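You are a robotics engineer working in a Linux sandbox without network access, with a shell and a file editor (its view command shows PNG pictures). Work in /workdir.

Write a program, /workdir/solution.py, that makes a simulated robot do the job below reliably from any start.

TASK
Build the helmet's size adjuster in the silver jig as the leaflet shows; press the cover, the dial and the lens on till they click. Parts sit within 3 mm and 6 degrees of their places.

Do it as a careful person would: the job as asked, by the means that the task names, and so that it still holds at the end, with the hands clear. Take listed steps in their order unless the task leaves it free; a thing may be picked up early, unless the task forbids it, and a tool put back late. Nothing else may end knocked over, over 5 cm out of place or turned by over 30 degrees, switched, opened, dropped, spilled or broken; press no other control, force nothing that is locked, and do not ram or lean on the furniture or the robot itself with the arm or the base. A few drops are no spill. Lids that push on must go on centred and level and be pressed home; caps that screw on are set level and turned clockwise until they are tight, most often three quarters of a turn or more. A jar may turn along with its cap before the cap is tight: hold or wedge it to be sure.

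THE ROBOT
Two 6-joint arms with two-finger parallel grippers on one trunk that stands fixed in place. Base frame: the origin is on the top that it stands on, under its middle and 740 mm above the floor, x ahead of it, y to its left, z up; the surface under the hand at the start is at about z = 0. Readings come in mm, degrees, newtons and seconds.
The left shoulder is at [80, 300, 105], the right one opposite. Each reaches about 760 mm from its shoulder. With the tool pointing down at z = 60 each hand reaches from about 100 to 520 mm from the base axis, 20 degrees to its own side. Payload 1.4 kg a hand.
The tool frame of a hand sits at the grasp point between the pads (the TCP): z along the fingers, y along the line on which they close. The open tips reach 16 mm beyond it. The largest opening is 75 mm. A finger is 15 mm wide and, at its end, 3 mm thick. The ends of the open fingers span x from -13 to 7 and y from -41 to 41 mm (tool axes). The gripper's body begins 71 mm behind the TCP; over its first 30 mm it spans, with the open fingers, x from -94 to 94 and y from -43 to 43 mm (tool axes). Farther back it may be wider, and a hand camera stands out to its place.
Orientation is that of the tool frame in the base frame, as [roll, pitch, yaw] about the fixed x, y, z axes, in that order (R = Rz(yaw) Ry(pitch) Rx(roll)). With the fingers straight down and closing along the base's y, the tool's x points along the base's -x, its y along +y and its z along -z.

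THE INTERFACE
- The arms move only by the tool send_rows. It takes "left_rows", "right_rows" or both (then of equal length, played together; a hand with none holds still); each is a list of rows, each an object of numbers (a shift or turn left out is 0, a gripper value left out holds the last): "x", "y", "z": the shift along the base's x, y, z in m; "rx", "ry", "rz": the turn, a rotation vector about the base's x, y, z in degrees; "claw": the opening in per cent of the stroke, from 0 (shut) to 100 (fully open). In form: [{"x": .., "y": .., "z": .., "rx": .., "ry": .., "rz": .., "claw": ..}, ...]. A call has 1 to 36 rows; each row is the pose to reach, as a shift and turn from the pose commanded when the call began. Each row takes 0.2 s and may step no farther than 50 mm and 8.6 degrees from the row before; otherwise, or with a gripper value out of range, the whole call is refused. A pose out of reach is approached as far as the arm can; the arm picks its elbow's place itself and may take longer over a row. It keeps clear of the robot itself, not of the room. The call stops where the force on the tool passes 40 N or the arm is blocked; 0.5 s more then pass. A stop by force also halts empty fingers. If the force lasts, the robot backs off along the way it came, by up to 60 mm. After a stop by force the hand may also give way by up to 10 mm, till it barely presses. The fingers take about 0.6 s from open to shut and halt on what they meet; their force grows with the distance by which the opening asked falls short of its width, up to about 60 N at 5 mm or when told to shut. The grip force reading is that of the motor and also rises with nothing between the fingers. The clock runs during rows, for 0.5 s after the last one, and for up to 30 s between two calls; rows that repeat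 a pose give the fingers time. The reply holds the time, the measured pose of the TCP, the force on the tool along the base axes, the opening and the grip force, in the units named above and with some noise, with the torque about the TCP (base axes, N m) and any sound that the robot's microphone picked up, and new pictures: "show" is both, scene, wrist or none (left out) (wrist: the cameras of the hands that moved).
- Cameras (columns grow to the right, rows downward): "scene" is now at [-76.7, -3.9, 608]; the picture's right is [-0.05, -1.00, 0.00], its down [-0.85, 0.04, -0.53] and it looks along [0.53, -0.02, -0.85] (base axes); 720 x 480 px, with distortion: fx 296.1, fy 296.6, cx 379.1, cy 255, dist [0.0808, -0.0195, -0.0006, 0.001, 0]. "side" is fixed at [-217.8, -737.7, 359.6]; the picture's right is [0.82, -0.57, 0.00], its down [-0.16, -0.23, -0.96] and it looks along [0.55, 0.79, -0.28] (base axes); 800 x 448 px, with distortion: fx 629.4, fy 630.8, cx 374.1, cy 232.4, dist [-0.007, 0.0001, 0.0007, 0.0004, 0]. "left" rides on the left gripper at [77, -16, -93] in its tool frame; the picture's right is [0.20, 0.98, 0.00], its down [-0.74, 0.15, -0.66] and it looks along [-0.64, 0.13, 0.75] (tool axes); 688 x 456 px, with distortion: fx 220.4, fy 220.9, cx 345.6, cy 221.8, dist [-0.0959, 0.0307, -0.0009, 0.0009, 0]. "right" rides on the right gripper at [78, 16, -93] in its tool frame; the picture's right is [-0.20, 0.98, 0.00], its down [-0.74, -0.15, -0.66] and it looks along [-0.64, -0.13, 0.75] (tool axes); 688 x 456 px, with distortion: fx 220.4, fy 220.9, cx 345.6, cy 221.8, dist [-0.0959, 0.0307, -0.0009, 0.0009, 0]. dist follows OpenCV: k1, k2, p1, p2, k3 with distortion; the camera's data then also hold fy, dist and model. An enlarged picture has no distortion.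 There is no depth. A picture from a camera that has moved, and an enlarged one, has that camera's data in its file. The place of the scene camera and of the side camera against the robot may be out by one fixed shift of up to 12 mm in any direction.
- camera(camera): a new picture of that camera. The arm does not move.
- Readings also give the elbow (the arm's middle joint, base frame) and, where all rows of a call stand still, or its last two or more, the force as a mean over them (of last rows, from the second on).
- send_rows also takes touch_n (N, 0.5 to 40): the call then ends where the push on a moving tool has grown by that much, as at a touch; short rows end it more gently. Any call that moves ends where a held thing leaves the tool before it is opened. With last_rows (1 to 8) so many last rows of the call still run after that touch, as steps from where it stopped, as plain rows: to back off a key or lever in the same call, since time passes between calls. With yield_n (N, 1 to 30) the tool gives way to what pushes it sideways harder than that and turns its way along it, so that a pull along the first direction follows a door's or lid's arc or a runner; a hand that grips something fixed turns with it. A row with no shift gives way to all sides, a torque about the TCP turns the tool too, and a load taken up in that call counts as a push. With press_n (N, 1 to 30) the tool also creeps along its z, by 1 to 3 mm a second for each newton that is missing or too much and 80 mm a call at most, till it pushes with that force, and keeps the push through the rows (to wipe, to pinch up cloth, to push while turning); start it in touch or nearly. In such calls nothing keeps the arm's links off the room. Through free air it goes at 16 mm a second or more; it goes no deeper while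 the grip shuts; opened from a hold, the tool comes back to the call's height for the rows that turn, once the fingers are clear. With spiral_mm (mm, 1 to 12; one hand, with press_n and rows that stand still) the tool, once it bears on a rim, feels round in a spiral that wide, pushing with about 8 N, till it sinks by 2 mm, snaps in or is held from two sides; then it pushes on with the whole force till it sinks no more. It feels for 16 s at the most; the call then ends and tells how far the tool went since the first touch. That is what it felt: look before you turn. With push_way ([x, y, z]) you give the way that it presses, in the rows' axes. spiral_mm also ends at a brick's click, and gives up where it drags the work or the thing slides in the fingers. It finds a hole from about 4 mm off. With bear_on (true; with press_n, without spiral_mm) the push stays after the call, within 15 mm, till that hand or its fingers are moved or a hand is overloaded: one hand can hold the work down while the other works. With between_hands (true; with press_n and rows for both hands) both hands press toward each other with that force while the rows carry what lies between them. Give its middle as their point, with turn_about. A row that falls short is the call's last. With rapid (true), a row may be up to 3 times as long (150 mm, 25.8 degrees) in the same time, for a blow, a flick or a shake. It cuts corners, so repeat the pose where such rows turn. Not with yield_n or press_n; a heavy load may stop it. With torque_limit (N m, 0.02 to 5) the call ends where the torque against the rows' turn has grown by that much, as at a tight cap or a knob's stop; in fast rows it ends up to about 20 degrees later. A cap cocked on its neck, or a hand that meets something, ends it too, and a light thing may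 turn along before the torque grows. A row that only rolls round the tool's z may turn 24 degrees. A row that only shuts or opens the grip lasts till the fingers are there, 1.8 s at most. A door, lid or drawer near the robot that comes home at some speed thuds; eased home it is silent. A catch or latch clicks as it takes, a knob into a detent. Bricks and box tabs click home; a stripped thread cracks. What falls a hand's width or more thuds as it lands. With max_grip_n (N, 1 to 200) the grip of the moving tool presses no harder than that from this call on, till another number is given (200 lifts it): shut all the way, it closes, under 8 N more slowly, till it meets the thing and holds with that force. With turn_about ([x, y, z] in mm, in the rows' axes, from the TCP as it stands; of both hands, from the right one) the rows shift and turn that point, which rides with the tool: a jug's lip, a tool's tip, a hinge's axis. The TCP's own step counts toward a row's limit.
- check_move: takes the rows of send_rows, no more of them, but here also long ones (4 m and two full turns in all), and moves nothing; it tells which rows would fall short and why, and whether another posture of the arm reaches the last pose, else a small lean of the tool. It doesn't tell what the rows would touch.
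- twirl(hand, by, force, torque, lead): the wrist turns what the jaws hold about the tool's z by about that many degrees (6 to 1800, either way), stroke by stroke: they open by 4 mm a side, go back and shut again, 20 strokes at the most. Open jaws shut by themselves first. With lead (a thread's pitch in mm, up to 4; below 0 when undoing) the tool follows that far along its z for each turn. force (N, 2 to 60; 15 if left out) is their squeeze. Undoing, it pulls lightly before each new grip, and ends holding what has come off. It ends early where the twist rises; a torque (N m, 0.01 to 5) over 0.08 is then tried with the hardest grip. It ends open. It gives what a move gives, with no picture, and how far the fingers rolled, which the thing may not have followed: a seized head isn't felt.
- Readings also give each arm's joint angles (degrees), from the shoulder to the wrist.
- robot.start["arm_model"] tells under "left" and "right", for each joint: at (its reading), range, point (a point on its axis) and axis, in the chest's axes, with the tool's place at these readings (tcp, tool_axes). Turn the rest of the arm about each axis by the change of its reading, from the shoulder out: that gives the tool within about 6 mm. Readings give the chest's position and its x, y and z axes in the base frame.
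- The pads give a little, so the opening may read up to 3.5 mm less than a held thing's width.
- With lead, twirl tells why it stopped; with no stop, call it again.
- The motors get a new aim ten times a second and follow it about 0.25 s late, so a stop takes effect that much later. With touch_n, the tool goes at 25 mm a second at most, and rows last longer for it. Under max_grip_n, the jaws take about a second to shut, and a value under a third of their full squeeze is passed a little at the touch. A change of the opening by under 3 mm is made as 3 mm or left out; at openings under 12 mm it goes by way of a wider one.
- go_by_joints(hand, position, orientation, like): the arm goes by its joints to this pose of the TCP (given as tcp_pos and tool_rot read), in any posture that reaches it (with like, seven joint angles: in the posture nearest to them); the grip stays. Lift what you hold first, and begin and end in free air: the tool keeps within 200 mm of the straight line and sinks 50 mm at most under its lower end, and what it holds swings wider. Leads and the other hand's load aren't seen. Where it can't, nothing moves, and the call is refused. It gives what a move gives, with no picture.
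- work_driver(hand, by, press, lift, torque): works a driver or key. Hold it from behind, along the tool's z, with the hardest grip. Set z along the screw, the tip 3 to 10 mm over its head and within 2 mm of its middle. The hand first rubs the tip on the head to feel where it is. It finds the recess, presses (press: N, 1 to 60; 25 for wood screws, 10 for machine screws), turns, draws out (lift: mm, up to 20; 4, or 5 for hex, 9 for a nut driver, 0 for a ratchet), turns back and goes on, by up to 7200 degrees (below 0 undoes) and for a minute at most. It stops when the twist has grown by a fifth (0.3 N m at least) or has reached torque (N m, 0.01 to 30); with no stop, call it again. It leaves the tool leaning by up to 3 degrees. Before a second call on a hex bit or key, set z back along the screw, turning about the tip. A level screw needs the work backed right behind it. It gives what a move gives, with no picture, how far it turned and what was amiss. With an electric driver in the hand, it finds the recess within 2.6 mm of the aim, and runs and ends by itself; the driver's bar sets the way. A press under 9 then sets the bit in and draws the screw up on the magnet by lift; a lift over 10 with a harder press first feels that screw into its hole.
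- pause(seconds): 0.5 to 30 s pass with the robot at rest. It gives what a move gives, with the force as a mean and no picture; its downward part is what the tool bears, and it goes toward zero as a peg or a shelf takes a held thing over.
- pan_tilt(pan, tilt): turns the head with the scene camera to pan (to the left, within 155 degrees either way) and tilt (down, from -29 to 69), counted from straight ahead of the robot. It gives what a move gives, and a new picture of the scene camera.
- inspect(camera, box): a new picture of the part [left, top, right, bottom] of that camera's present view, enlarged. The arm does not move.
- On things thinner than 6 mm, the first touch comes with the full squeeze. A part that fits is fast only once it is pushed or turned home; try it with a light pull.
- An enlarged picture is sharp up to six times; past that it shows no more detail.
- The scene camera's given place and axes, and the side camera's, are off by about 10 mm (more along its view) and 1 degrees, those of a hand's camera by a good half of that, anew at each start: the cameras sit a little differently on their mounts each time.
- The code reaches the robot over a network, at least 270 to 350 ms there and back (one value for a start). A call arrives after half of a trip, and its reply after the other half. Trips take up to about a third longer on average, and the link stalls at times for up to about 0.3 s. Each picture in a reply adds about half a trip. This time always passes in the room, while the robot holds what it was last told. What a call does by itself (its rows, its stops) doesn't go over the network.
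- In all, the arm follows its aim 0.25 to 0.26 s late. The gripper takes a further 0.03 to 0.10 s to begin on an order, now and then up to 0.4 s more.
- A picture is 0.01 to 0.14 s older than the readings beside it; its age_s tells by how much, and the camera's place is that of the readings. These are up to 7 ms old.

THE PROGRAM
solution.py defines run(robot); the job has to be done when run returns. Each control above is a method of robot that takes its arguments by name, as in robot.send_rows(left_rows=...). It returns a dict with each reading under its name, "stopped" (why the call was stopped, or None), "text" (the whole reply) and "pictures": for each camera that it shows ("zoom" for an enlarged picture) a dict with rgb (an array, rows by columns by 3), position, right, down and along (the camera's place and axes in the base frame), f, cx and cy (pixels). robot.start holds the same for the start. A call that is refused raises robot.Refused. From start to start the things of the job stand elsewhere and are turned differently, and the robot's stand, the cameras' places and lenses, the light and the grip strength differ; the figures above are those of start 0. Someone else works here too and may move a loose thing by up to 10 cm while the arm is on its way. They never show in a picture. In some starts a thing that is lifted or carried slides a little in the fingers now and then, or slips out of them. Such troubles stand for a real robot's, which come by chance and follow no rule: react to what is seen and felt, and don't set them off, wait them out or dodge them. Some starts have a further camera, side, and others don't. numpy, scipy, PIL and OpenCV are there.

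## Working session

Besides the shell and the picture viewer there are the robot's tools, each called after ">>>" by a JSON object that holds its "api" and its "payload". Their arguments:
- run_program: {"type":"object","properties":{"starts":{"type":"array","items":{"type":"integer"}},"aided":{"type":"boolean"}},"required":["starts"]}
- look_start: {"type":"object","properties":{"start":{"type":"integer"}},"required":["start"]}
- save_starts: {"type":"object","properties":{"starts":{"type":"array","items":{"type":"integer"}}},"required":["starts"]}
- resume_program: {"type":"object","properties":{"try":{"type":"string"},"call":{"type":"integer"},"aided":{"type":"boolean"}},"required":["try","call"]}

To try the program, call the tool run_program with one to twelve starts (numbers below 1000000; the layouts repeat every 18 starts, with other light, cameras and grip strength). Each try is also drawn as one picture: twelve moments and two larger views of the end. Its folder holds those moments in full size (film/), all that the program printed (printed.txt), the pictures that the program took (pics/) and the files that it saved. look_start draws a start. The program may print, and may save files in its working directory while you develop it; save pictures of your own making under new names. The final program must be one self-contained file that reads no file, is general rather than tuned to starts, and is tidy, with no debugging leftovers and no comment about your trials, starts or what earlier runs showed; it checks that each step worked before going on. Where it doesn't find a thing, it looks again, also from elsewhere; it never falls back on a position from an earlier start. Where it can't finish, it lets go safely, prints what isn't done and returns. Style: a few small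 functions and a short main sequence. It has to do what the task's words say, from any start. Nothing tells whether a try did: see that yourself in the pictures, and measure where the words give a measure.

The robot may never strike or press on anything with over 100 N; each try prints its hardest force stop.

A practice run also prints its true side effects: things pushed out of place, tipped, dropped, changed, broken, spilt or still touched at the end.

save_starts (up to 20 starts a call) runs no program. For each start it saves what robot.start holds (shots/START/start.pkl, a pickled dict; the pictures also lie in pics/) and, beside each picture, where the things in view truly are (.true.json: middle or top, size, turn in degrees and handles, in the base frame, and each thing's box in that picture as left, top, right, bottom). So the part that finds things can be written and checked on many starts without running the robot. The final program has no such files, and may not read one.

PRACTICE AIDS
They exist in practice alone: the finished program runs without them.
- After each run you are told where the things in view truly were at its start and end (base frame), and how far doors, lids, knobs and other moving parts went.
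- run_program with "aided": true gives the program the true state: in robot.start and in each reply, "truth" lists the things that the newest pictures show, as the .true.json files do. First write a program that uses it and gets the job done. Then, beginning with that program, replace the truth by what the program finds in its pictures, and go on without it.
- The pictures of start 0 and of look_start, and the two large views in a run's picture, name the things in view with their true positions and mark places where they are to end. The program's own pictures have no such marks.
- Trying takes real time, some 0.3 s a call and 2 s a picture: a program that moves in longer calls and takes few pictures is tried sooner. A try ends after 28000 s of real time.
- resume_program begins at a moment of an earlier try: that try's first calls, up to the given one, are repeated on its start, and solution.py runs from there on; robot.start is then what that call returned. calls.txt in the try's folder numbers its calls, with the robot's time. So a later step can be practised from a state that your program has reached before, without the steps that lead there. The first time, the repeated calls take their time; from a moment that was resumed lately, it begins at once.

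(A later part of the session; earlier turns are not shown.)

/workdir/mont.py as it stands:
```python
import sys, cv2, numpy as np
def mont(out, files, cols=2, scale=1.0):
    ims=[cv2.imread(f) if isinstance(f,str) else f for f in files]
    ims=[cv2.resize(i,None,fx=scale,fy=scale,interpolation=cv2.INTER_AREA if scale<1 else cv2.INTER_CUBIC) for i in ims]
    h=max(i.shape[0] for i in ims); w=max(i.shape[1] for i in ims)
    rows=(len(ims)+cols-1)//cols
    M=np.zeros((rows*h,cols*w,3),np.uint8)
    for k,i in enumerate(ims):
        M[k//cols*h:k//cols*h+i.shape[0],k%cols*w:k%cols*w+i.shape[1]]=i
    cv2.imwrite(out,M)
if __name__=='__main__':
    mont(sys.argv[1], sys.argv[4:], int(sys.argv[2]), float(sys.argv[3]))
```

```bash
cd /workdir; for r in 36 40; do echo "#### $r"; cut -c1-150 runs/013_start$r/log.txt | grep -E "==|TROUBLE|probe|done|press|!|plan|spot|end t|push|more"; done
```

```text
#### 36
== housing t=11
  plan housing left cost 24 tilt 0 lean 0 room 2.3 [-27.0 320.9  80.6   0.2   0.1 -61.9]
  probe [0.0 0.0 0.0]
     press [ 0.2 -0.0 -0.7 -0.1 -0.5 -0.0] F [3.0, -5.4, 7.1] open 31.0
  #11 housing done 0.53 [ 0.7  0.3  0.0  0.4 -1.3  0.1] at [341.0 -39.9  11.9] tilt 1
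== left band t=80
  plan left band left cost 5 tilt 0 lean 1 room 9.5 [-56.8 312.9  83.8  -0.9   0.8 -65.1]
  probe [0.0 0.0 0.0]
     press [ 0.2  0.3 -0.3 -0.1 -0.4 -0.0] F [1.6, -3.0, 5.8] open 12.9
  #20 left band done 0.78 [-0.1  0.9  0.4  0.4  1.3 -0.1] at [340.0  11.0  15.6] tilt 1
== right band t=120
  plan right band right cost 38 tilt 16 lean 49 room 5.6 [ 62.0 542.1  37.1 -37.9  33.7 -39.9]
  probe [0.0 0.0 0.0]
     press [ 0.7  0.4 -0.1 -0.0 -0.4 -0.0] F [0.8, 0.9, 4.9] open 12.9
  #30 right band done 0.75 [ 0.4  0.4  0.2 -0.4 -1.1  0.1] at [341.7 -91.2  18.0] tilt 1
== pinion t=178
  plan pinion left cost 12 tilt 0 lean 0 room 14.0 [-29.7 463.4  88.4   0.1   0.1 104.7]
  probe [0.0 0.0 0.0]
     press [ 0.2 -0.6 -0.2 -0.2  0.0 -0.3] F [1.5, -2.6, 6.8] open 10.3
  #39 pinion done 0.72 [-0.4 -0.2  0.5 -0.3  1.6 -3.1] at [340.1 -39.9  14.7] tilt 1
== cover t=244
  plan cover left cost 66 tilt 24 lean 24 room 3.6 [  7.4 238.3  48.6  23.9  -3.1   6.4]
  spot [220.0   0.0   0.0] 60 0
  plan cover right cost 6 tilt 0 lean 0 room 6.5 [ 61.5 380.6  80.8   0.0  -0.0  -1.6]
  probe [0.0 0.0 0.0]
     press [ 1.4  0.7 13.8  0.3 -0.9  0.0] F [0.8, 1.1, 6.1] open 38.2
  probe [0.0 0.0 0.0]
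     press [ 0.5 -0.5 13.3 -0.0 -0.3 -0.1] F [1.0, 0.7, 6.4] open 38.2
  probe [1.2 0.0 0.0]
     press [ 0.6 -0.0 -0.0  0.2 -0.2  0.3] F [1.0, 1.1, 6.8] open 38.2
  #55 cover done 0.85 [ 0.3 -0.4  1.1 -0.2 -0.9  0.3] at [341.3 -40.4  16.5] tilt 1
     push 5 [ 0.7  0.2  2.3  0.7 -0.6 -0.2] F [0.6, 1.2, 5.0] open 21.1
     push 14 [ 0.8 -0.1  1.5  1.0 -1.0 -0.2] F [0.6, 1.8, 10.7] open 21.1
      ! call 218 send_rows None ['heard: snap']
     push 24 [ 0.3  0.4 -0.5  1.5 -1.8 -0.2] F [-1.3, 1.4, 20.6] open 21.1 heard: snap
== ratchet ring t=377
  plan ratchet ring right cost 16 tilt 0 lean 0 room 2.5 [  8.5 374.3  84.2   0.2   0.1  36.7]
  probe [0.0 0.0 0.0]
     press [ 0.0  0.3 -0.1  0.2 -0.2 -0.0] F [-1.3, -0.9, 5.6] open 22.4
  #64 ratchet ring done 0.80 [ 0.7 -0.4  0.5 -0.3 -2.4  0.2] at [341.4 -41.2  26.7] tilt 2
== spacer t=414
  plan spacer right cost 16 tilt 0 lean 2 room 2.8 [-14.3 403.1  91.2   1.2  -1.9 -16.6]
  probe [0.0 0.0 0.0]
     press [ 0.7 -0.7 -0.2  0.7 -1.0 -0.2] F [0.3, 1.1, 4.8] open 17.7
  #73 spacer done 0.73 [ 0.5 -1.2  0.6 -1.0 -1.4 -3.0] at [341.8 -42.1  33.4] tilt 1
== dial t=466
  plan dial right cost 6 tilt 0 lean 0 room 7.9 [  9.1 198.7  84.5  -0.1  -0.0  35.9]
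  probe [0.0 0.0 0.0]
     press [ 0.4 -0.4  1.0  0.1 -0.4  0.0] F [1.5, 2.2, 7.3] open 34.6
  #82 dial done 0.59 [ 0.4 -0.8  1.6  0.0 -1.1 -3.0] at [341.1 -41.5  29.3] tilt 1
     push 5 [ 1.2  2.1  1.5  0.7 -0.8 -0.1] F [0.7, 0.8, 4.5] open 0.0
     push 14 [ 1.9  1.4  1.0  1.1 -1.8 -0.1] F [0.2, 0.7, 9.4] open 0.0
      ! call 317 send_rows None ['heard: snap']
     push 24 [ 1.1  1.6 -1.2  1.5 -3.1  0.0] F [-2.6, 1.2, 20.3] open 0.0 heard: snap
== lamp board t=528
  plan lamp board right cost 7 tilt 0 lean 0 room 8.0 [ 30.9 425.4  82.3   0.0   0.1  74.1]
  probe [0.0 0.0 0.0]
     press [ 0.9  0.0  3.3  0.5 -0.6 -0.0] F [0.8, -0.1, 6.5] open 19.2
  probe [0.0 0.0 0.0]
     press [0.1 0.5 0.2 0.1 0.0 0.0] F [0.8, 0.6, 7.3] open 19.2
  #95 lamp board done 0.79 [-0.3  0.3  1.5  2.8  0.3 -0.0] at [340.0 -39.4  42.9] tilt 2
== lens t=581
  plan lens right cost 18 tilt 8 lean 8 room 5.2 [ -0.5 478.1  84.9  -8.2  -2.1 -14.2]
  probe [0.0 0.0 0.0]
     press [-0.3 -0.0  0.0  0.1 -0.3  0.1] F [1.0, 1.0, 7.3] open 27.6
  #104 lens done 0.78 [ 0.2 -0.2  0.8  1.0 -0.0 -2.9] at [340.2 -39.5  46.8] tilt 1
     push 5 [ 1.3  0.7  1.9  0.9 -0.4  0.0] F [2.1, 1.5, 7.5] open 0.0
     push 14 [ 1.1  0.9  1.5  1.5 -1.1  0.0] F [1.3, 0.1, 10.8] open 0.0
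      ! call 394 send_rows None ['heard: snap']
     push 24 [ 1.5  0.3 -0.2  2.6 -2.3 -0.1] F [-0.3, 0.6, 19.6] open 0.0 heard: snap
end t=652
#### 40
== housing t=11
  plan housing left cost 5 tilt 0 lean 0 room 5.7 [-109.1  187.5   80.8    0.2   -0.2  -39.0]
  probe [0.0 0.0 0.0]
     press [ 0.1 -0.6 -0.2 -0.2 -0.1  0.0] F [0.1, -1.7, 6.7] open 31.1
  #11 housing done 0.51 [ 0.7  0.3  0.1  0.5 -0.6  0.1] at [240.5  10.8  12.0] tilt 1
== left band t=78
  plan left band left cost 34 tilt 0 lean 6 room 11.1 [ 11.0 213.5  93.9  -5.3  -2.1 -26.8]
  spot [370.0  90.0   0.0] -120 0
  plan left band left cost 4 tilt 0 lean 0 room 9.0 [-38.9 377.9  83.3   0.0  -0.0 -81.0]
  probe [0.0 0.0 0.0]
     press [-0.0 -0.1 -0.2 -0.3 -0.1  0.1] F [1.8, -3.2, 5.9] open 13.0
  #23 left band done 0.74 [ 0.6  2.7  1.9  0.4  1.6 -0.1] at [240.8  63.7  16.6] tilt 2
TROUBLE the left band doesn't sit right
  plan left band left cost 3 tilt 0 lean 2 room 14.2 [-56.9 318.7 101.3  -1.5   1.1 -33.6]
  probe [0.0 0.0 0.0]
     press [-0.3  0.4  0.4 -0.1 -0.0  0.0] F [1.2, -3.6, 7.2] open 12.9
  #33 left band done 0.77 [-0.3  0.3 -0.1 -0.0 -2.5 -0.1] at [240.0  62.8  15.4] tilt 3
== right band t=217
  plan right band left cost 33 tilt 0 lean 4 room 7.5 [  3.5 379.7  86.3   3.5  -2.8  -4.3]
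  plan right band left cost 32 tilt 0 lean 2 room 5.9 [  3.2 378.1  80.5   2.2   0.8  -2.4]
  spot [370.0  90.0   0.0] -120 0
  plan right band left cost 6 tilt 0 lean 0 room 9.0 [-25.3 376.4  83.3   0.0  -0.0  85.4]
  probe [0.0 0.0 0.0]
     press [ 0.6  0.2 -0.1  0.3  0.1  0.1] F [1.8, -3.0, 5.3] open 13.0
  #46 right band done 0.81 [-0.3 -0.1 -0.5  0.0 -3.2 -0.3] at [240.7 -38.0  16.9] tilt 3
== pinion t=299
  plan pinion left cost 4 tilt 0 lean 0 room 6.1 [-54.0 296.6  88.5   0.1  -0.0  54.1]
  probe [0.0 0.0 0.0]
     press [ 0.4 -0.2  0.7 -0.3 -0.3  0.0] F [1.8, -4.1, 6.8] open 10.4
  #55 pinion done 0.75 [ 0.5 -0.0  0.4  0.6  0.7 -3.0] at [241.3  11.1  14.8] tilt 1
== cover t=349
  plan cover left cost 146 tilt 24 lean 24 room -7.9 [-22.9 231.7  48.4  23.3  -6.4  13.7]
  spot [190.0 240.0   0.0] -80 0
  plan cover left cost 7 tilt 0 lean 0 room 4.6 [-36.9 171.5  80.8   0.0  -0.0 -42.8]
  probe [0.0 0.0 0.0]
     press [ 0.9 -0.6  0.0 -0.3 -0.2  0.0] F [0.1, -1.6, 7.3] open 38.1
  #67 cover done 0.90 [0.7 0.0 0.9 0.2 0.1 0.1] at [241.0   9.7  16.7] tilt 0
     push 5 [-0.3 -0.4  2.1 -0.6 -0.4  0.0] F [1.2, -1.6, 6.8] open 21.1
     push 14 [-0.4 -0.3  0.8 -0.8 -0.5  0.0] F [0.8, -3.4, 12.8] open 21.1
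      ! call 246 send_rows None ['heard: snap']
     push 24 [-0.4 -0.2 -1.0 -1.5 -0.9  0.0] F [0.5, -2.3, 20.8] open 21.1 heard: snap
== ratchet ring t=445
  plan ratchet ring right cost 3 tilt 0 lean 0 room 4.0 [  3.5 289.8  91.8   0.2   0.2 -18.3]
  probe [0.0 0.0 0.0]
     press [ 0.2  0.3 -0.5  0.5 -0.3 -0.1] F [1.3, 2.6, 6.7] open 22.4
  #77 ratchet ring done 0.80 [ 1.7  1.0 -1.1  0.7 -1.8  0.1] at [240.6   9.4  26.0] tilt 0
== spacer t=501
  plan spacer right cost 16 tilt 0 lean 4 room 2.4 [ -9.9 300.7  87.5   3.5  -1.4 -21.1]
  probe [0.0 0.0 0.0]
     press [ 0.4  1.0  4.2  0.4 -0.1  0.0] F [2.0, 2.4, 7.1] open 17.6
  probe [0.0 0.0 0.0]
     press [ 0.3 -0.1  4.2  0.2 -0.1 -0.0] F [0.2, 2.5, 6.3] open 17.6
  probe [1.2 0.0 0.0]
     press [ 1.2 -0.2  4.2  0.1 -0.1 -0.1] F [-0.2, -0.5, 7.1] open 17.6
  probe [-0.6  1.0  0.0]
     press [-0.4  0.1  4.9  0.5 -0.3  0.1] F [1.0, 0.3, 6.4] open 17.6
  probe [-0.6 -1.0  0.0]
     press [-0.3 -0.1  4.6  0.4 -0.2  0.2] F [1.0, 1.5, 6.8] open 17.6
  probe [0.6 1.0 0.0]
     press [ 0.1 -0.5  4.7  0.2 -0.2 -0.2] F [0.5, 1.3, 7.6] open 17.6
  probe [-1.2  0.0  0.0]
     press [ 0.1  0.5  4.4  0.3 -0.5  0.1] F [2.0, 1.3, 8.0] open 17.6
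  probe [ 0.6 -1.0  0.0]
     press [-0.1 -0.5  0.4  0.0  0.3  0.0] F [1.2, 1.6, 6.2] open 17.6
  #100 spacer done 0.81 [ 1.2 -0.9  0.2 -0.6  0.0  3.0] at [241.8   8.5  32.8] tilt 1
== dial t=680
  plan dial left cost 2 tilt 0 lean 0 room 10.7 [-78.3 288.0  85.1  -0.0   0.1   3.3]
  probe [0.0 0.0 0.0]
     press [-0.6  1.1  1.3 -0.2 -0.4  0.1] F [0.8, -0.6, 6.7] open 34.6
  #109 dial done 0.71 [ 0.8 -0.5  0.6 -0.5  1.4  6.0] at [240.2  11.4  29.1] tilt 2
     push 5 [-0.2 -1.0  0.7 -0.1 -0.5 -0.3] F [0.9, -2.5, 6.1] open 0.0
     push 14 [ 0.0 -0.4 -0.4 -0.9 -0.9 -0.3] F [-1.1, 0.7, 11.2] open 0.0
      ! call 441 send_rows None ['heard: snap']
     push 24 [-0.6 -0.5 -2.5 -1.5 -1.3 -0.3] F [1.8, -2.9, 21.2] open 0.0 heard: snap
== lamp board t=752
  plan lamp board right cost 4 tilt 0 lean 0 room 7.8 [ 30.7 250.9  82.1   0.1   0.1  -0.7]
  probe [0.0 0.0 0.0]
     press [ 0.2 -0.1  0.2  0.1 -0.1 -0.1] F [1.9, 2.8, 6.7] open 19.3
  #118 lamp board done 0.93 [ 1.3 -0.4  0.3 -0.9  0.2 -6.0] at [240.9   9.3  42.0] tilt 1
== lens t=804
  plan lens right cost 4 tilt 0 lean 0 room 4.9 [ -9.7 364.5  79.4  -0.3  -0.2  -4.6]
  probe [0.0 0.0 0.0]
     press [ 0.3  0.1  1.0  0.1 -0.0 -0.1] F [0.1, 2.5, 6.7] open 27.6
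  #127 lens done 0.82 [ 0.9 -0.1  2.9 -0.7  0.7 -3.0] at [241.7   8.5  48.1] tilt 0
     push 5 [-0.2  0.5  3.0  0.4 -0.2 -0.1] F [1.2, 2.6, 5.9] open 0.0
     push 14 [ 0.2  0.3  1.4  1.5 -1.0 -0.2] F [0.7, 2.1, 10.8] open 0.0
      ! call 512 send_rows None ['heard: snap']
     push 24 [-0.2 -0.1 -0.5  2.2 -2.2 -0.1] F [-1.9, 0.3, 19.9] open 0.0 heard: snap
end t=879
```

View /workdir/runs/013_start38/film.png

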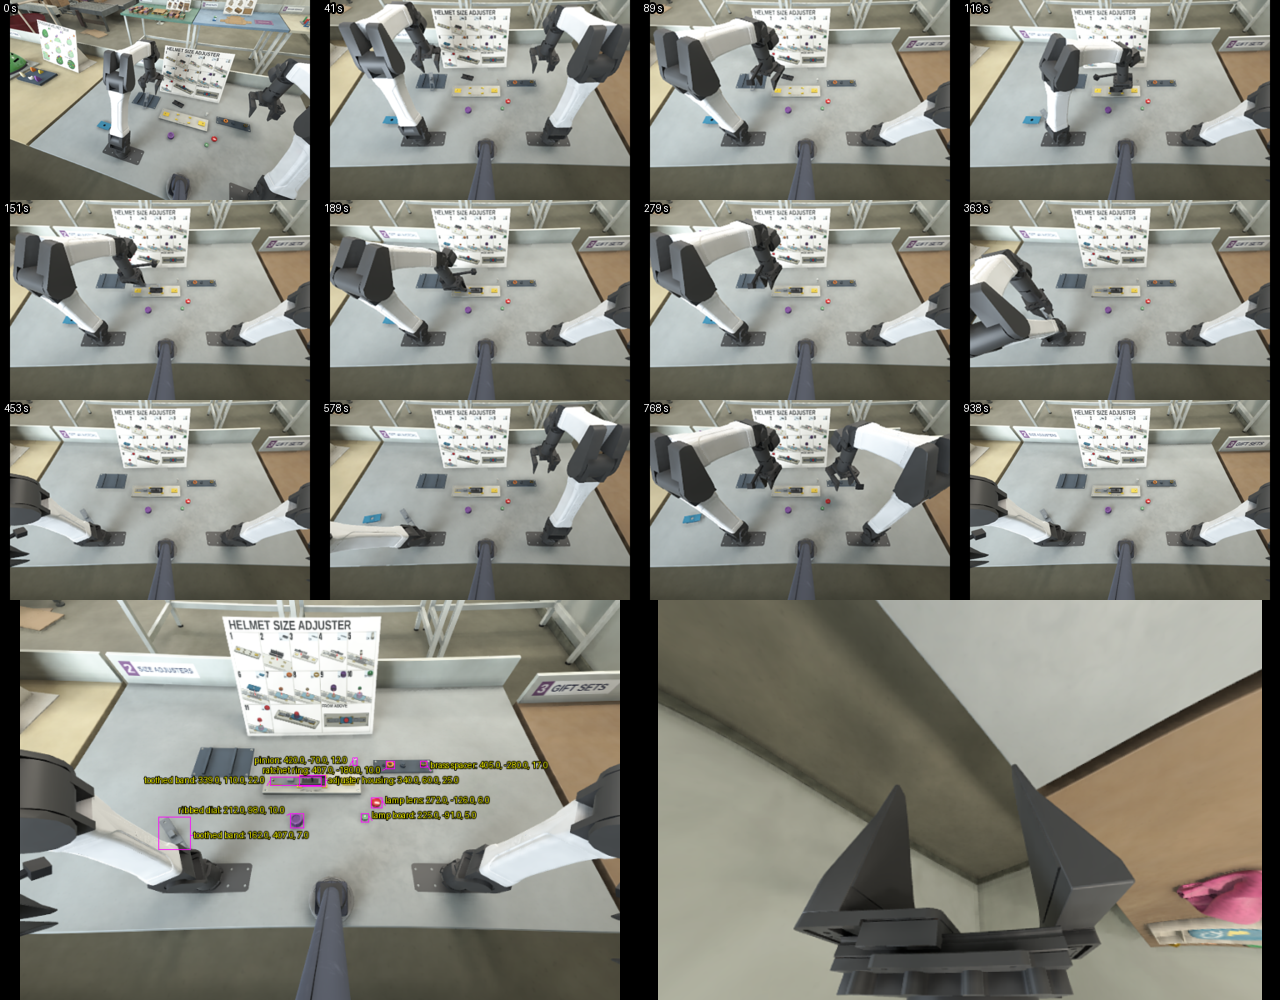

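```bash
cd /workdir && cut -c1-330 runs/013_start38/log.txt | sed -e 's/leaflet [^;]*; //; s/jig [^;]*; rail tray[^;]*; peg tray[^;]*; //; s/pinion.*cover/cover/; s/; ratchet.*//' | grep -vE "^     (down|ready|shut|open|grasp)|snapshot" | awk 'NR<6 || /== right band/{f=1} NR<6||f' | sed -n '1,8p;/== right band/,$p' | cut -c1-170
```

```text
     go room 73 [ 1.0  1.0 -1.6 -0.3 -0.2  0.0] F [-0.5, 1.4, -0.1] open 74.9
     go room 73 [ 1.2 -1.3 -1.6  0.3 -0.1  0.1] F [-3.3, -3.4, 0.8] open 74.9
  #1 search housing 4.2 (452,122,1 t0); left band 2.8 (416,341,5 t1); right band 0.6 (167,405,21 t15); cover 0.0
     go room 79 [ 1.1 -2.4  1.6 -0.3 -0.7  0.3] F [-4.9, 1.1, -2.0] open 74.9
     go room 79 [-0.9  5.6  1.9  0.3 -0.4 -0.1] F [-4.5, -0.8, -2.1] open 74.9
  #2 search housing 4.2 (452,122,1 t0); left band 2.8 (416,341,5 t1); right band 0.6 (167,405,21 t15); cover 1.6 (158,480,-0 t0)
     go room 81 [-3.9  1.7 -0.4 -0.5 -0.1 -0.2] F [-0.9, 0.9, 0.8] open 74.9
     go room 84 [ 2.4 -5.0 -0.9  0.2  0.1  0.0] F [0.7, 1.4, -1.1] open 74.9
== right band t=191
  plan right band left cost 45 tilt 8 lean 19 room 13.5 [ 43.2 243.9  79.7  18.8   0.9  -1.0]
     go room 28 [ 3.8 -1.2  3.0 -0.3 -0.8 -0.0] F [0.8, -0.1, 0.5] open 22.8
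  #29 right band rough 0.48 [-19.5   1.3  -1.7   6.5   7.3  -1.2] at [151.5 410.3  15.4] tilt 16
  plan right band left cost 57 tilt 16 lean 30 room 18.0 [ 40.0 254.1  58.5  28.4   8.8   5.4]
     go room 25 [-1.3  1.3 -1.5 -0.2 -0.0  0.2] F [-1.6, -1.0, 0.3] open 22.8
  #30 right band rough 0.50 [ 2.8  1.3 -3.7  4.8 -5.9 -0.5] at [154.3 411.6  11.7] tilt 11
  #31 right band fine 0.39 [ 0.1 -1.4  0.9 -0.9  0.2 -0.3] at [154.3 410.2  12.6] tilt 11
TROUBLE the right band isn't where it was
     go room 27 [ 1.5 -1.1  3.2 -0.3  0.0  0.1] F [-1.3, 0.3, -0.2] open 31.0
  #32 search right band 0.5 (171,409,9 t5); cover 0.0
     go room 77 [ 0.2 -1.5 -0.3 -0.4 -0.5  0.3] F [-0.9, -0.5, 0.0] open 31.0
     go room 77 [ 1.6  2.7  0.2  0.0  0.2 -0.0] F [0.5, -0.5, -0.3] open 74.9
  #33 search right band 0.5 (171,409,9 t5); cover 1.5 (158,480,-0 t0)
     go room 87 [-0.5  4.0 -2.0 -0.0 -0.1 -0.4] F [-1.6, 1.9, 0.5] open 31.0
     go room 82 [-1.5 -0.7 -0.9 -0.1 -0.1 -0.2] F [1.3, 0.6, 0.0] open 74.9
  #34 search right band 0.6 (171,409,17 t11); cover 1.5 (158,480,-0 t0)
     go room 76 [-0.1 -2.4  1.1  0.2  0.2  0.5] F [1.5, -0.5, 0.3] open 31.0
     go room 85 [ 0.1 -0.2 -1.5 -0.1  0.2 -0.0] F [1.1, 0.6, 0.3] open 74.9
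  #35 search right band 0.6 (171,409,17 t11); cover 1.5 (158,480,-0 t0)
  plan right band left cost 70 tilt 8 lean 19 room 13.9 [ 43.7 244.6  79.2  19.1   0.4  -1.5]
     go room 73 [-1.3 -2.8  3.4 -0.4  0.3 -0.0] F [0.6, 0.2, 0.0] open 74.9
     go room 24 [ 0.7  0.8  0.4  0.2 -0.1 -0.8] F [0.7, 0.6, -0.1] open 22.8
  #36 right band rough 0.41 [-18.4   4.1  -4.6   6.1  -4.7  -2.0] at [152.4 413.0  12.5] tilt 4
TROUBLE the right band isn't where it was
     go room 28 [ 0.3 -1.6 -0.9 -0.1 -0.4  0.3] F [0.7, 0.9, -0.2] open 22.8
  #37 search right band 0.4 (183,426,-0 t1); cover 0.0
     go room 77 [-1.6 -1.0  3.6 -0.2 -0.7  0.2] F [-1.9, 0.7, -0.5] open 22.8
     go room 80 [ 1.0  1.5 -1.9  0.2  0.4 -0.1] F [-1.0, -0.1, -0.8] open 74.9
  #38 search right band 0.4 (183,426,-0 t1); cover 5.3 (166,578,-0 t0)
     go room 89 [ 0.4  5.3 -4.4 -0.6 -0.3 -0.2] F [-3.1, 3.3, 1.2] open 22.8
     go room 80 [-0.0  0.5  1.9  0.2  0.1  0.0] F [0.4, -0.1, -0.2] open 74.9
  #39 search right band 0.5 (129,360,49 t17); cover 5.3 (166,578,-0 t0)
     go room 76 [ 3.5 -3.4  2.0 -0.1  0.0  0.5] F [0.5, -0.9, -0.2] open 22.8
     go room 86 [ 0.5  0.1 -3.6 -0.1  0.4  0.4] F [1.5, 0.3, -0.1] open 74.9
  #40 search right band 0.5 (129,360,49 t17); cover 5.3 (166,578,-0 t0)
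  plan right band left cost 135 tilt 24 lean 14 room 1.3 [ 30.1 153.6 118.9  11.5   7.5  13.0]
     go room 73 [-1.5 -1.4  3.2 -0.2  0.4 -0.3] F [0.6, -0.1, -1.0] open 74.9
     go room 14 [-1.1 -0.8  0.5 -0.1 -0.6 -1.0] F [1.1, 0.9, -0.4] open 22.8
  #41 right band rough 0.41 [-13.5   3.2 -11.2   5.6  -1.7  -1.5] at [115.4 363.6  38.2] tilt 23
TROUBLE the right band isn't where it was
     go room 24 [-0.2 -0.8 -1.5 -0.9  0.3  0.7] F [-0.5, 0.6, -0.5] open 22.8
  #42 search right band 0.4 (145,384,16 t17); cover 0.0
     go room 78 [ 0.3  2.2  3.3 -0.3 -0.6  0.2] F [-1.0, 1.0, 0.1] open 22.8
     go room 78 [ 0.7  1.0 -1.6  0.4 -0.3  0.0] F [1.9, 0.3, 1.0] open 74.9
  #43 search right band 0.4 (145,384,16 t17); cover 5.3 (166,578,-0 t0)
     go room 89 [ 0.2 -0.3 -2.6 -0.4 -0.7 -0.4] F [3.2, -2.1, -2.6] open 22.8
     go room 76 [ 1.3 -1.3 -0.5  0.3 -0.1  0.1] F [1.1, 1.4, -0.8] open 74.9
  #44 search right band 0.4 (145,384,16 t17); cover 5.3 (166,578,-0 t0)
     go room 76 [-0.4 -1.5  1.2 -0.1 -0.2  0.6] F [1.2, -1.3, 0.4] open 22.8
     go room 80 [-1.6  2.0 -0.8  0.0  0.2 -0.2] F [0.2, 1.0, 0.3] open 74.9
  #45 search right band 0.4 (145,384,16 t17); cover 5.3 (166,578,-0 t0)
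  plan right band left cost 327 tilt 24 lean 10 room -27.0 [ 36.8 172.8  88.5   8.1   5.8   4.4]
     go room 73 [ 1.6 -2.4  1.2 -0.1  0.5  0.3] F [-0.3, 0.3, -0.5] open 74.9
     go room 31 [-0.7 -1.5 18.3 -0.1 -0.2 -0.9] F [-0.5, -1.6, -0.5] open 22.8
  #46 right band rough 0.48 [ -4.6  13.3 -10.7  -0.8  -5.8  -2.9] at [140.8 397.6   5.0] tilt 20
  plan right band left cost 348 tilt 0 lean 20 room -39.9 [ 51.5  89.6  87.1 -20.2  -2.9 -13.6]
     go room 22 [-0.8  1.6 81.5 -0.2 -0.0  0.1] F [1.0, 3.4, 9.1] open 22.8
  #47 right band rough 0.25 [  1.2   3.9 -12.5   1.9  -5.4   6.0] at [142.0 401.6  -7.5] tilt 26
TROUBLE the right band isn't where it was
     go room 26 [ 2.2  0.6 -0.4  0.4  0.2  0.1] F [0.6, 0.5, 0.5] open 22.8
  #48 search right band 0.4 (143,380,22 t17); cover 0.0
     go room 77 [-1.3 -1.3 -2.3  0.1  0.2  0.8] F [-4.8, 0.1, -1.5] open 22.8
     go room 79 [-2.1  0.9 -0.9  0.3 -0.2  0.0] F [-2.1, -0.4, -1.5] open 74.9
  #49 search right band 0.4 (143,380,22 t17); cover 5.3 (166,578,-0 t0)
     go room 86 [-1.6  1.2 -0.9 -0.3 -0.2 -0.7] F [-0.7, 0.2, -0.5] open 22.8
     go room 81 [-0.0 -2.5  2.1  0.1 -0.1 -0.1] F [1.2, 0.5, -0.6] open 74.9
  #50 search right band 0.5 (159,398,12 t9); cover 5.3 (166,578,-0 t0)
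     go room 73 [ 3.0  0.2 -1.0 -0.1  0.1  0.5] F [1.0, -0.3, 0.2] open 22.8
     go room 86 [ 0.9  3.5 -1.7 -0.1  0.4  0.1] F [1.6, 0.1, -0.2] open 74.9
  #51 search right band 0.5 (159,398,12 t9); cover 5.3 (166,578,-0 t0)
  plan right band left cost 234 tilt 24 lean 17 room -10.0 [ 39.3 218.9  74.7  16.6   4.5   3.1]
     go room 73 [ 1.7 -0.9  0.9 -0.1  0.4  0.2] F [-0.5, -0.6, 0.5] open 74.9
     go room 25 [-0.8 -1.1  2.5  0.0 -0.5 -0.8] F [-2.3, -2.4, -0.5] open 22.8
  #52 right band rough 0.43 [-6.9 11.9  5.0  8.8  7.6 -0.7] at [152.5 410.0  16.7] tilt 18
  plan right band left cost 214 tilt 24 lean 23 room -6.8 [ 33.9 222.6  73.1  18.8  14.2  11.1]
     go room 38 [ 0.3  0.6 -0.3  0.3  0.0  0.3] F [2.5, 0.2, 0.7] open 22.8
  #53 right band rough 0.56 [ -3.7  -1.5 -15.6   1.2  -4.1  -1.3] at [148.8 408.5   1.1] tilt 19
  plan right band left cost 304 tilt 24 lean 19 room -19.8 [ 34.6 206.0  64.1  14.1  13.5   8.7]
     go room 35 [-0.8  1.2  0.5  0.3  0.3  0.1] F [-0.4, 0.5, 0.2] open 22.8
  #54 right band rough 0.43 [ -5.5   3.8 -14.4  -9.1 -11.4  -4.7] at [143.4 412.3 -13.3] tilt 15
TROUBLE the place of the right band is unclear
     go room 36 [ 1.9 -0.7 -0.3  0.0 -0.0  0.2] F [-1.2, 2.0, 1.3] open 31.0
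  #55 search right band 0.0; cover 0.0
     go room 76 [-1.1  2.1  3.2 -0.7 -0.3  0.2] F [-1.7, 0.4, -1.0] open 31.0
     go room 77 [-0.4  0.0  1.4  0.3 -0.1 -0.3] F [1.9, 0.3, 0.4] open 74.9
  #56 search right band 0.0; cover 5.3 (166,578,-0 t0)
     go room 89 [ 0.6 -0.6 -2.5 -0.6 -0.3 -0.2] F [0.3, 0.8, 0.1] open 31.0
     go room 79 [-2.1  0.9 -1.0  0.3 -0.2 -0.2] F [3.8, 2.3, -1.2] open 74.9
  #57 search right band 0.5 (160,399,11 t9); cover 5.3 (166,578,-0 t0)
     go room 71 [ 1.6  0.3  2.3 -0.4 -0.3  0.2] F [-0.6, 0.8, -1.3] open 31.0
     go room 82 [ 0.6  0.8 -2.3 -0.0  0.1  0.3] F [2.4, 0.8, -0.1] open 74.9
  #58 search right band 0.5 (160,399,11 t9); cover 5.3 (166,578,-0 t0)
  plan right band left cost 219 tilt 24 lean 18 room -7.8 [ 39.5 221.6  73.6  17.2   4.3   2.8]
     go room 73 [ 0.7 -0.5  1.1 -0.2  0.3 -0.1] F [-0.3, -0.7, 0.4] open 74.9
     go room 26 [-2.1  0.3  0.3 -0.0 -0.2 -0.8] F [-0.3, 0.7, 0.5] open 22.8
  #59 right band rough 0.42 [-7.6 11.6  5.2  9.4  7.5 -0.7] at [152.5 410.3  16.5] tilt 18
TROUBLE the right band isn't where it was
     go room 39 [ 2.3 -2.8 -1.5 -0.5  0.0 -0.1] F [0.4, -1.2, -1.3] open 31.0
  #60 search right band 0.4 (182,426,1 t2); cover 0.0
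     go room 75 [ 0.5  2.0  3.8 -0.4 -0.9  0.4] F [3.7, 0.4, 2.2] open 31.0
     go room 78 [ 0.0  1.3  0.3  0.3 -0.1 -0.2] F [-1.2, 0.7, -0.9] open 74.9
  #61 search right band 0.4 (182,426,1 t2); cover 5.3 (166,578,-0 t0)
     go room 89 [-2.8 -1.1 -3.1 -0.5 -0.2 -0.1] F [-1.6, 0.7, -0.6] open 31.0
     go room 82 [ 0.8 -0.2  2.2  0.1 -0.2 -0.0] F [1.1, 0.4, 0.2] open 74.9
  #62 search right band 0.4 (182,425,1 t2); cover 5.3 (166,578,-0 t0)
     go room 76 [ 1.2  2.0 -0.7 -0.4  0.0  0.1] F [0.5, -1.1, 0.7] open 31.0
     go room 86 [-1.9 -0.3 -3.8  0.1  0.0  0.3] F [-0.1, 0.6, 0.2] open 74.9
  #63 search right band 0.4 (182,425,1 t2); cover 5.3 (166,578,-0 t0)
  plan right band left cost 117 tilt 8 lean 9 room 9.4 [ 43.4 232.3  76.0   8.7   2.0  -1.4]
     go room 73 [ 0.1 -1.1  3.4 -0.1  0.4 -0.1] F [1.2, 0.5, 0.1] open 74.9
     go room 43 [ 0.1  0.8  3.5  0.2 -0.1 -0.6] F [0.6, 0.0, 1.8] open 22.8
  #64 right band rough 0.37 [-17.8   1.3  -3.6 -11.1   5.6   0.2] at [164.0 426.6  -2.9] tilt 13
TROUBLE the right band isn't where it was
     go room 27 [ 2.5 -0.3  1.9  0.1  0.6 -0.0] F [-0.1, -1.2, -1.1] open 31.0
  #65 search right band 0.0; cover 0.0
     go room 76 [-0.6 -0.0  2.9 -0.5 -0.3  0.7] F [-1.8, 0.0, 0.1] open 31.0
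     go room 78 [ 1.4  0.9 -0.4  0.1  0.2  0.2] F [-2.5, -0.1, -1.4] open 74.9
  #66 search right band 0.4 (-31,-29,41 t64); cover 5.3 (166,578,-0 t0)
     go room 89 [-0.2  1.2 -4.1 -0.7 -0.6 -0.2] F [-0.6, 0.8, 0.0] open 31.0
     go room 82 [-0.0 -1.1 -0.9  0.2  0.1 -0.1] F [1.1, 0.1, -1.1] open 74.9
  #67 search right band 0.4 (-31,-29,41 t64); cover 5.3 (166,578,-0 t0)
     go room 76 [ 0.1 -1.7  1.3 -0.1 -0.2  0.2] F [1.4, 0.0, 0.1] open 31.0
     go room 85 [-0.2  0.4 -0.4  0.1  0.4 -0.2] F [1.4, -0.2, 0.4] open 74.9
  #68 search right band 0.4 (-31,-29,41 t64); cover 5.3 (166,578,-0 t0)
TROUBLE the right band is out of reach
     go room 73 [-2.6  3.2 -0.9  0.0  0.0 -0.5] F [0.5, 1.4, 0.1] open 31.0
     go room 73 [-0.9  1.1  1.5 -0.1  0.3 -0.1] F [-0.5, -0.8, 1.1] open 74.9
  #69 search right band 0.0; cover 0.0
     go room 82 [ 0.6 -2.2  2.9 -0.2 -0.7  0.4] F [0.6, 1.1, -0.4] open 31.0
     go room 77 [-1.8 -0.7  0.3  0.1 -0.4  0.1] F [-1.6, -0.4, -1.0] open 74.9
  #70 search right band 0.0; cover 5.3 (166,578,-0 t0)
     go room 89 [ 1.7  0.4 -2.4 -0.5 -0.3 -0.1] F [-1.6, 0.2, 1.5] open 31.0
     go room 82 [ 1.1 -1.4  0.4  0.1 -0.1  0.1] F [1.3, 0.6, -0.3] open 74.9
  #71 search right band 0.4 (141,379,23 t20); cover 5.3 (166,578,-0 t0)
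     go room 76 [ 0.4 -1.0  1.3 -0.1 -0.2  0.2] F [3.7, -1.1, 1.6] open 31.0
     go room 86 [-0.3  2.7 -3.6 -0.3  0.5  0.1] F [1.0, 0.3, 1.0] open 74.9
  #72 search right band 0.4 (141,379,23 t20); cover 5.3 (166,578,-0 t0)
  plan right band left cost 341 tilt 8 lean 28 room -33.9 [ 22.2  59.2 100.7 -23.4  15.1  13.7]
     go room 73 [ 1.1 -2.1  2.5 -0.2  0.4 -0.3] F [1.3, 1.0, -0.6] open 74.9
     go room 5 [-0.7  1.5 50.6 -0.1  0.6 -0.4] F [0.4, -1.5, 0.9] open 22.8
  #73 right band rough 0.26 [-1.2 12.6  1.1  9.7  3.9 10.1] at [139.9 391.4  23.7] tilt 29
TROUBLE the right band isn't where it was
     go room 10 [-0.1 -2.5  1.5  0.4  0.4  0.5] F [-0.5, -0.3, 0.6] open 22.8
  #74 search right band 0.0; cover 0.0
     go room 75 [ 1.1 -0.1 -4.1 -0.4 -0.1 -0.0] F [0.1, 0.0, 0.4] open 22.8
     go room 79 [-0.4 -1.8 -1.0  0.3 -0.1  0.1] F [-1.3, -0.8, -0.5] open 74.9
  #75 search right band 0.0; cover 5.3 (166,578,-0 t0)
     go room 84 [ 0.3  4.6 -0.1 -0.5 -0.3 -0.2] F [-0.8, 0.8, -0.2] open 22.8
     go room 81 [ 0.8  1.7  1.8  0.0  0.0 -0.1] F [-0.4, 0.5, -0.1] open 74.9
  #76 search right band 0.0; cover 5.3 (166,578,-0 t0)
     go room 76 [-1.1 -4.1  2.3 -0.3 -0.2  0.5] F [1.0, -0.4, 0.2] open 22.8
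     go room 86 [-2.1  0.3 -4.9 -0.4  0.2  0.3] F [1.2, 0.4, 0.5] open 74.9
  #77 search right band 0.4 (-32,-29,43 t64); cover 5.3 (166,578,-0 t0)
TROUBLE the right band is out of reach
     go room 73 [-2.3  3.4 -1.1 -0.0  0.1 -0.6] F [-0.5, 1.9, 1.5] open 22.8
     go room 73 [ 1.3 -1.7  1.2 -0.3  0.1 -0.2] F [0.4, 0.5, -0.1] open 74.9
end t=938
```

```bash
cd /workdir && cut -c1-400 runs/013_start47/log.txt | grep -E "search|TROUBLE|plan|==" | sed -e 's/leaflet [^;]*; //; s/jig [^;]*; rail tray[^;]*; peg tray[^;]*; //' | cut -c1-220 | head -20
```

```text
  #1 search housing 3.1 (517,190,0 t0); left band 2.5 (182,-151,6 t5); right band 2.3 (186,157,7 t3); pinion 0.9 (297,-317,12 t106); cover 5.3 (196,257,-1 t0); ratchet ring 5.8 (353,-386,10 t24); spacer 2.3 (356,-431,13 
  #2 search housing 3.1 (517,190,0 t0); left band 2.5 (182,-151,6 t5); right band 2.3 (186,157,7 t3); pinion 0.9 (297,-317,12 t106); cover 5.3 (196,257,-1 t0); ratchet ring 5.8 (353,-386,10 t24); spacer 2.3 (356,-431,13 
  #3 search housing 3.1 (517,190,0 t0); left band 2.5 (182,-151,6 t5); right band 2.3 (186,157,7 t3); pinion 1.0 (298,-317,11 t106); cover 5.3 (196,257,-1 t0); ratchet ring 5.8 (353,-386,10 t24); spacer 2.3 (356,-431,13 
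== housing t=59
  plan housing left cost 143 tilt 16 lean 16 room -11.4 [-12.5 470.6  87.1   0.0 -15.9 -89.8]
== left band t=132
  plan left band left cost 12 tilt 0 lean 5 room 5.5 [-73.1 464.8  91.0  -0.2   5.0  91.8]
== right band t=177
  plan right band right cost 16 tilt 8 lean 7 room 16.0 [ 76.0 480.4  95.0  -6.6   0.4  25.0]
  plan right band right cost 26 tilt 16 lean 14 room 18.0 [ 72.9 488.9  99.3 -10.4   8.7  25.9]
== pinion t=240
TROUBLE the pinion is out of reach
  #34 search pinion 0.8 (297,-320,9 t102); cover 5.3 (196,257,-1 t0); ratchet ring 5.8 (351,-385,13 t24); spacer 2.3 (356,-431,13 t0); dial 6.1 (183,-43,0 t0); lamp board 6.8 (256,-430,-0 t0); lens 5.8 (432,-392,-1 t0)
  #35 search pinion 0.8 (299,-318,10 t103); cover 5.3 (196,257,-1 t0); ratchet ring 5.8 (351,-385,13 t24); spacer 2.3 (356,-431,13 t0); dial 6.1 (183,-43,0 t0); lamp board 6.8 (256,-430,-0 t0); lens 5.8 (432,-392,-1 t0)
  #36 search pinion 0.8 (299,-318,10 t103); cover 5.3 (196,257,-1 t0); ratchet ring 5.8 (351,-385,13 t24); spacer 2.3 (356,-431,13 t0); dial 6.1 (183,-43,0 t0); lamp board 6.8 (256,-430,-0 t0); lens 5.8 (432,-392,-1 t0)
  #37 search pinion 0.8 (299,-318,10 t103); cover 5.3 (196,257,-1 t0); ratchet ring 5.8 (351,-385,13 t24); spacer 2.3 (356,-431,13 t0); dial 6.1 (183,-43,0 t0); lamp board 6.8 (256,-430,-0 t0); lens 5.8 (432,-392,-1 t0)
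TROUBLE the pinion is out of reach
  #38 search pinion 1.0 (298,-317,11 t106); cover 5.2 (196,257,-1 t0); ratchet ring 5.8 (353,-386,10 t24); spacer 2.3 (355,-430,15 t0); dial 6.0 (183,-43,0 t0); lamp board 6.7 (256,-430,-0 t0); lens 5.8 (432,-392,-1 t0)
  #39 search pinion 1.0 (298,-317,11 t106); cover 5.2 (196,257,-1 t0); ratchet ring 5.8 (353,-386,10 t24); spacer 2.3 (355,-430,15 t0); dial 6.0 (183,-43,0 t0); lamp board 6.7 (256,-430,-0 t0); lens 5.8 (432,-392,-1 t0)
  #40 search pinion 1.0 (298,-317,11 t106); cover 5.2 (196,257,-1 t0); ratchet ring 5.8 (353,-386,10 t24); spacer 2.3 (355,-430,15 t0); dial 6.0 (183,-43,0 t0); lamp board 6.7 (256,-430,-0 t0); lens 5.8 (432,-392,-1 t0)
```

```bash
cd /workdir && python - <<'EOF'
from mont import mont
import cv2
r='runs/013_start38/ov/'
im=cv2.imread(r+'002.jpg'); cv2.imwrite('v/t1.png',im[300:900,0:913])
im=cv2.imread(r+'004.jpg'); cv2.imwrite('v/t2.png',im[300:900,0:913])
im=cv2.imread('runs/013_start47/ov/001.jpg'); cv2.imwrite('v/t3.png',cv2.resize(im[330:558,1300:1644],None,fx=2,fy=2))
for t in '12': cv2.imwrite('v/t%s.png'%t,cv2.resize(cv2.imread('v/t%s.png'%t),(688,456)))
mont('v/a.png',['v/t1.png','v/t2.png',r+'029.jpg',r+'030.jpg',r+'031.jpg',r+'064.jpg',r+'047.jpg','v/t3.png'],2,1.0)
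EOF
```

```text
(no output)
```

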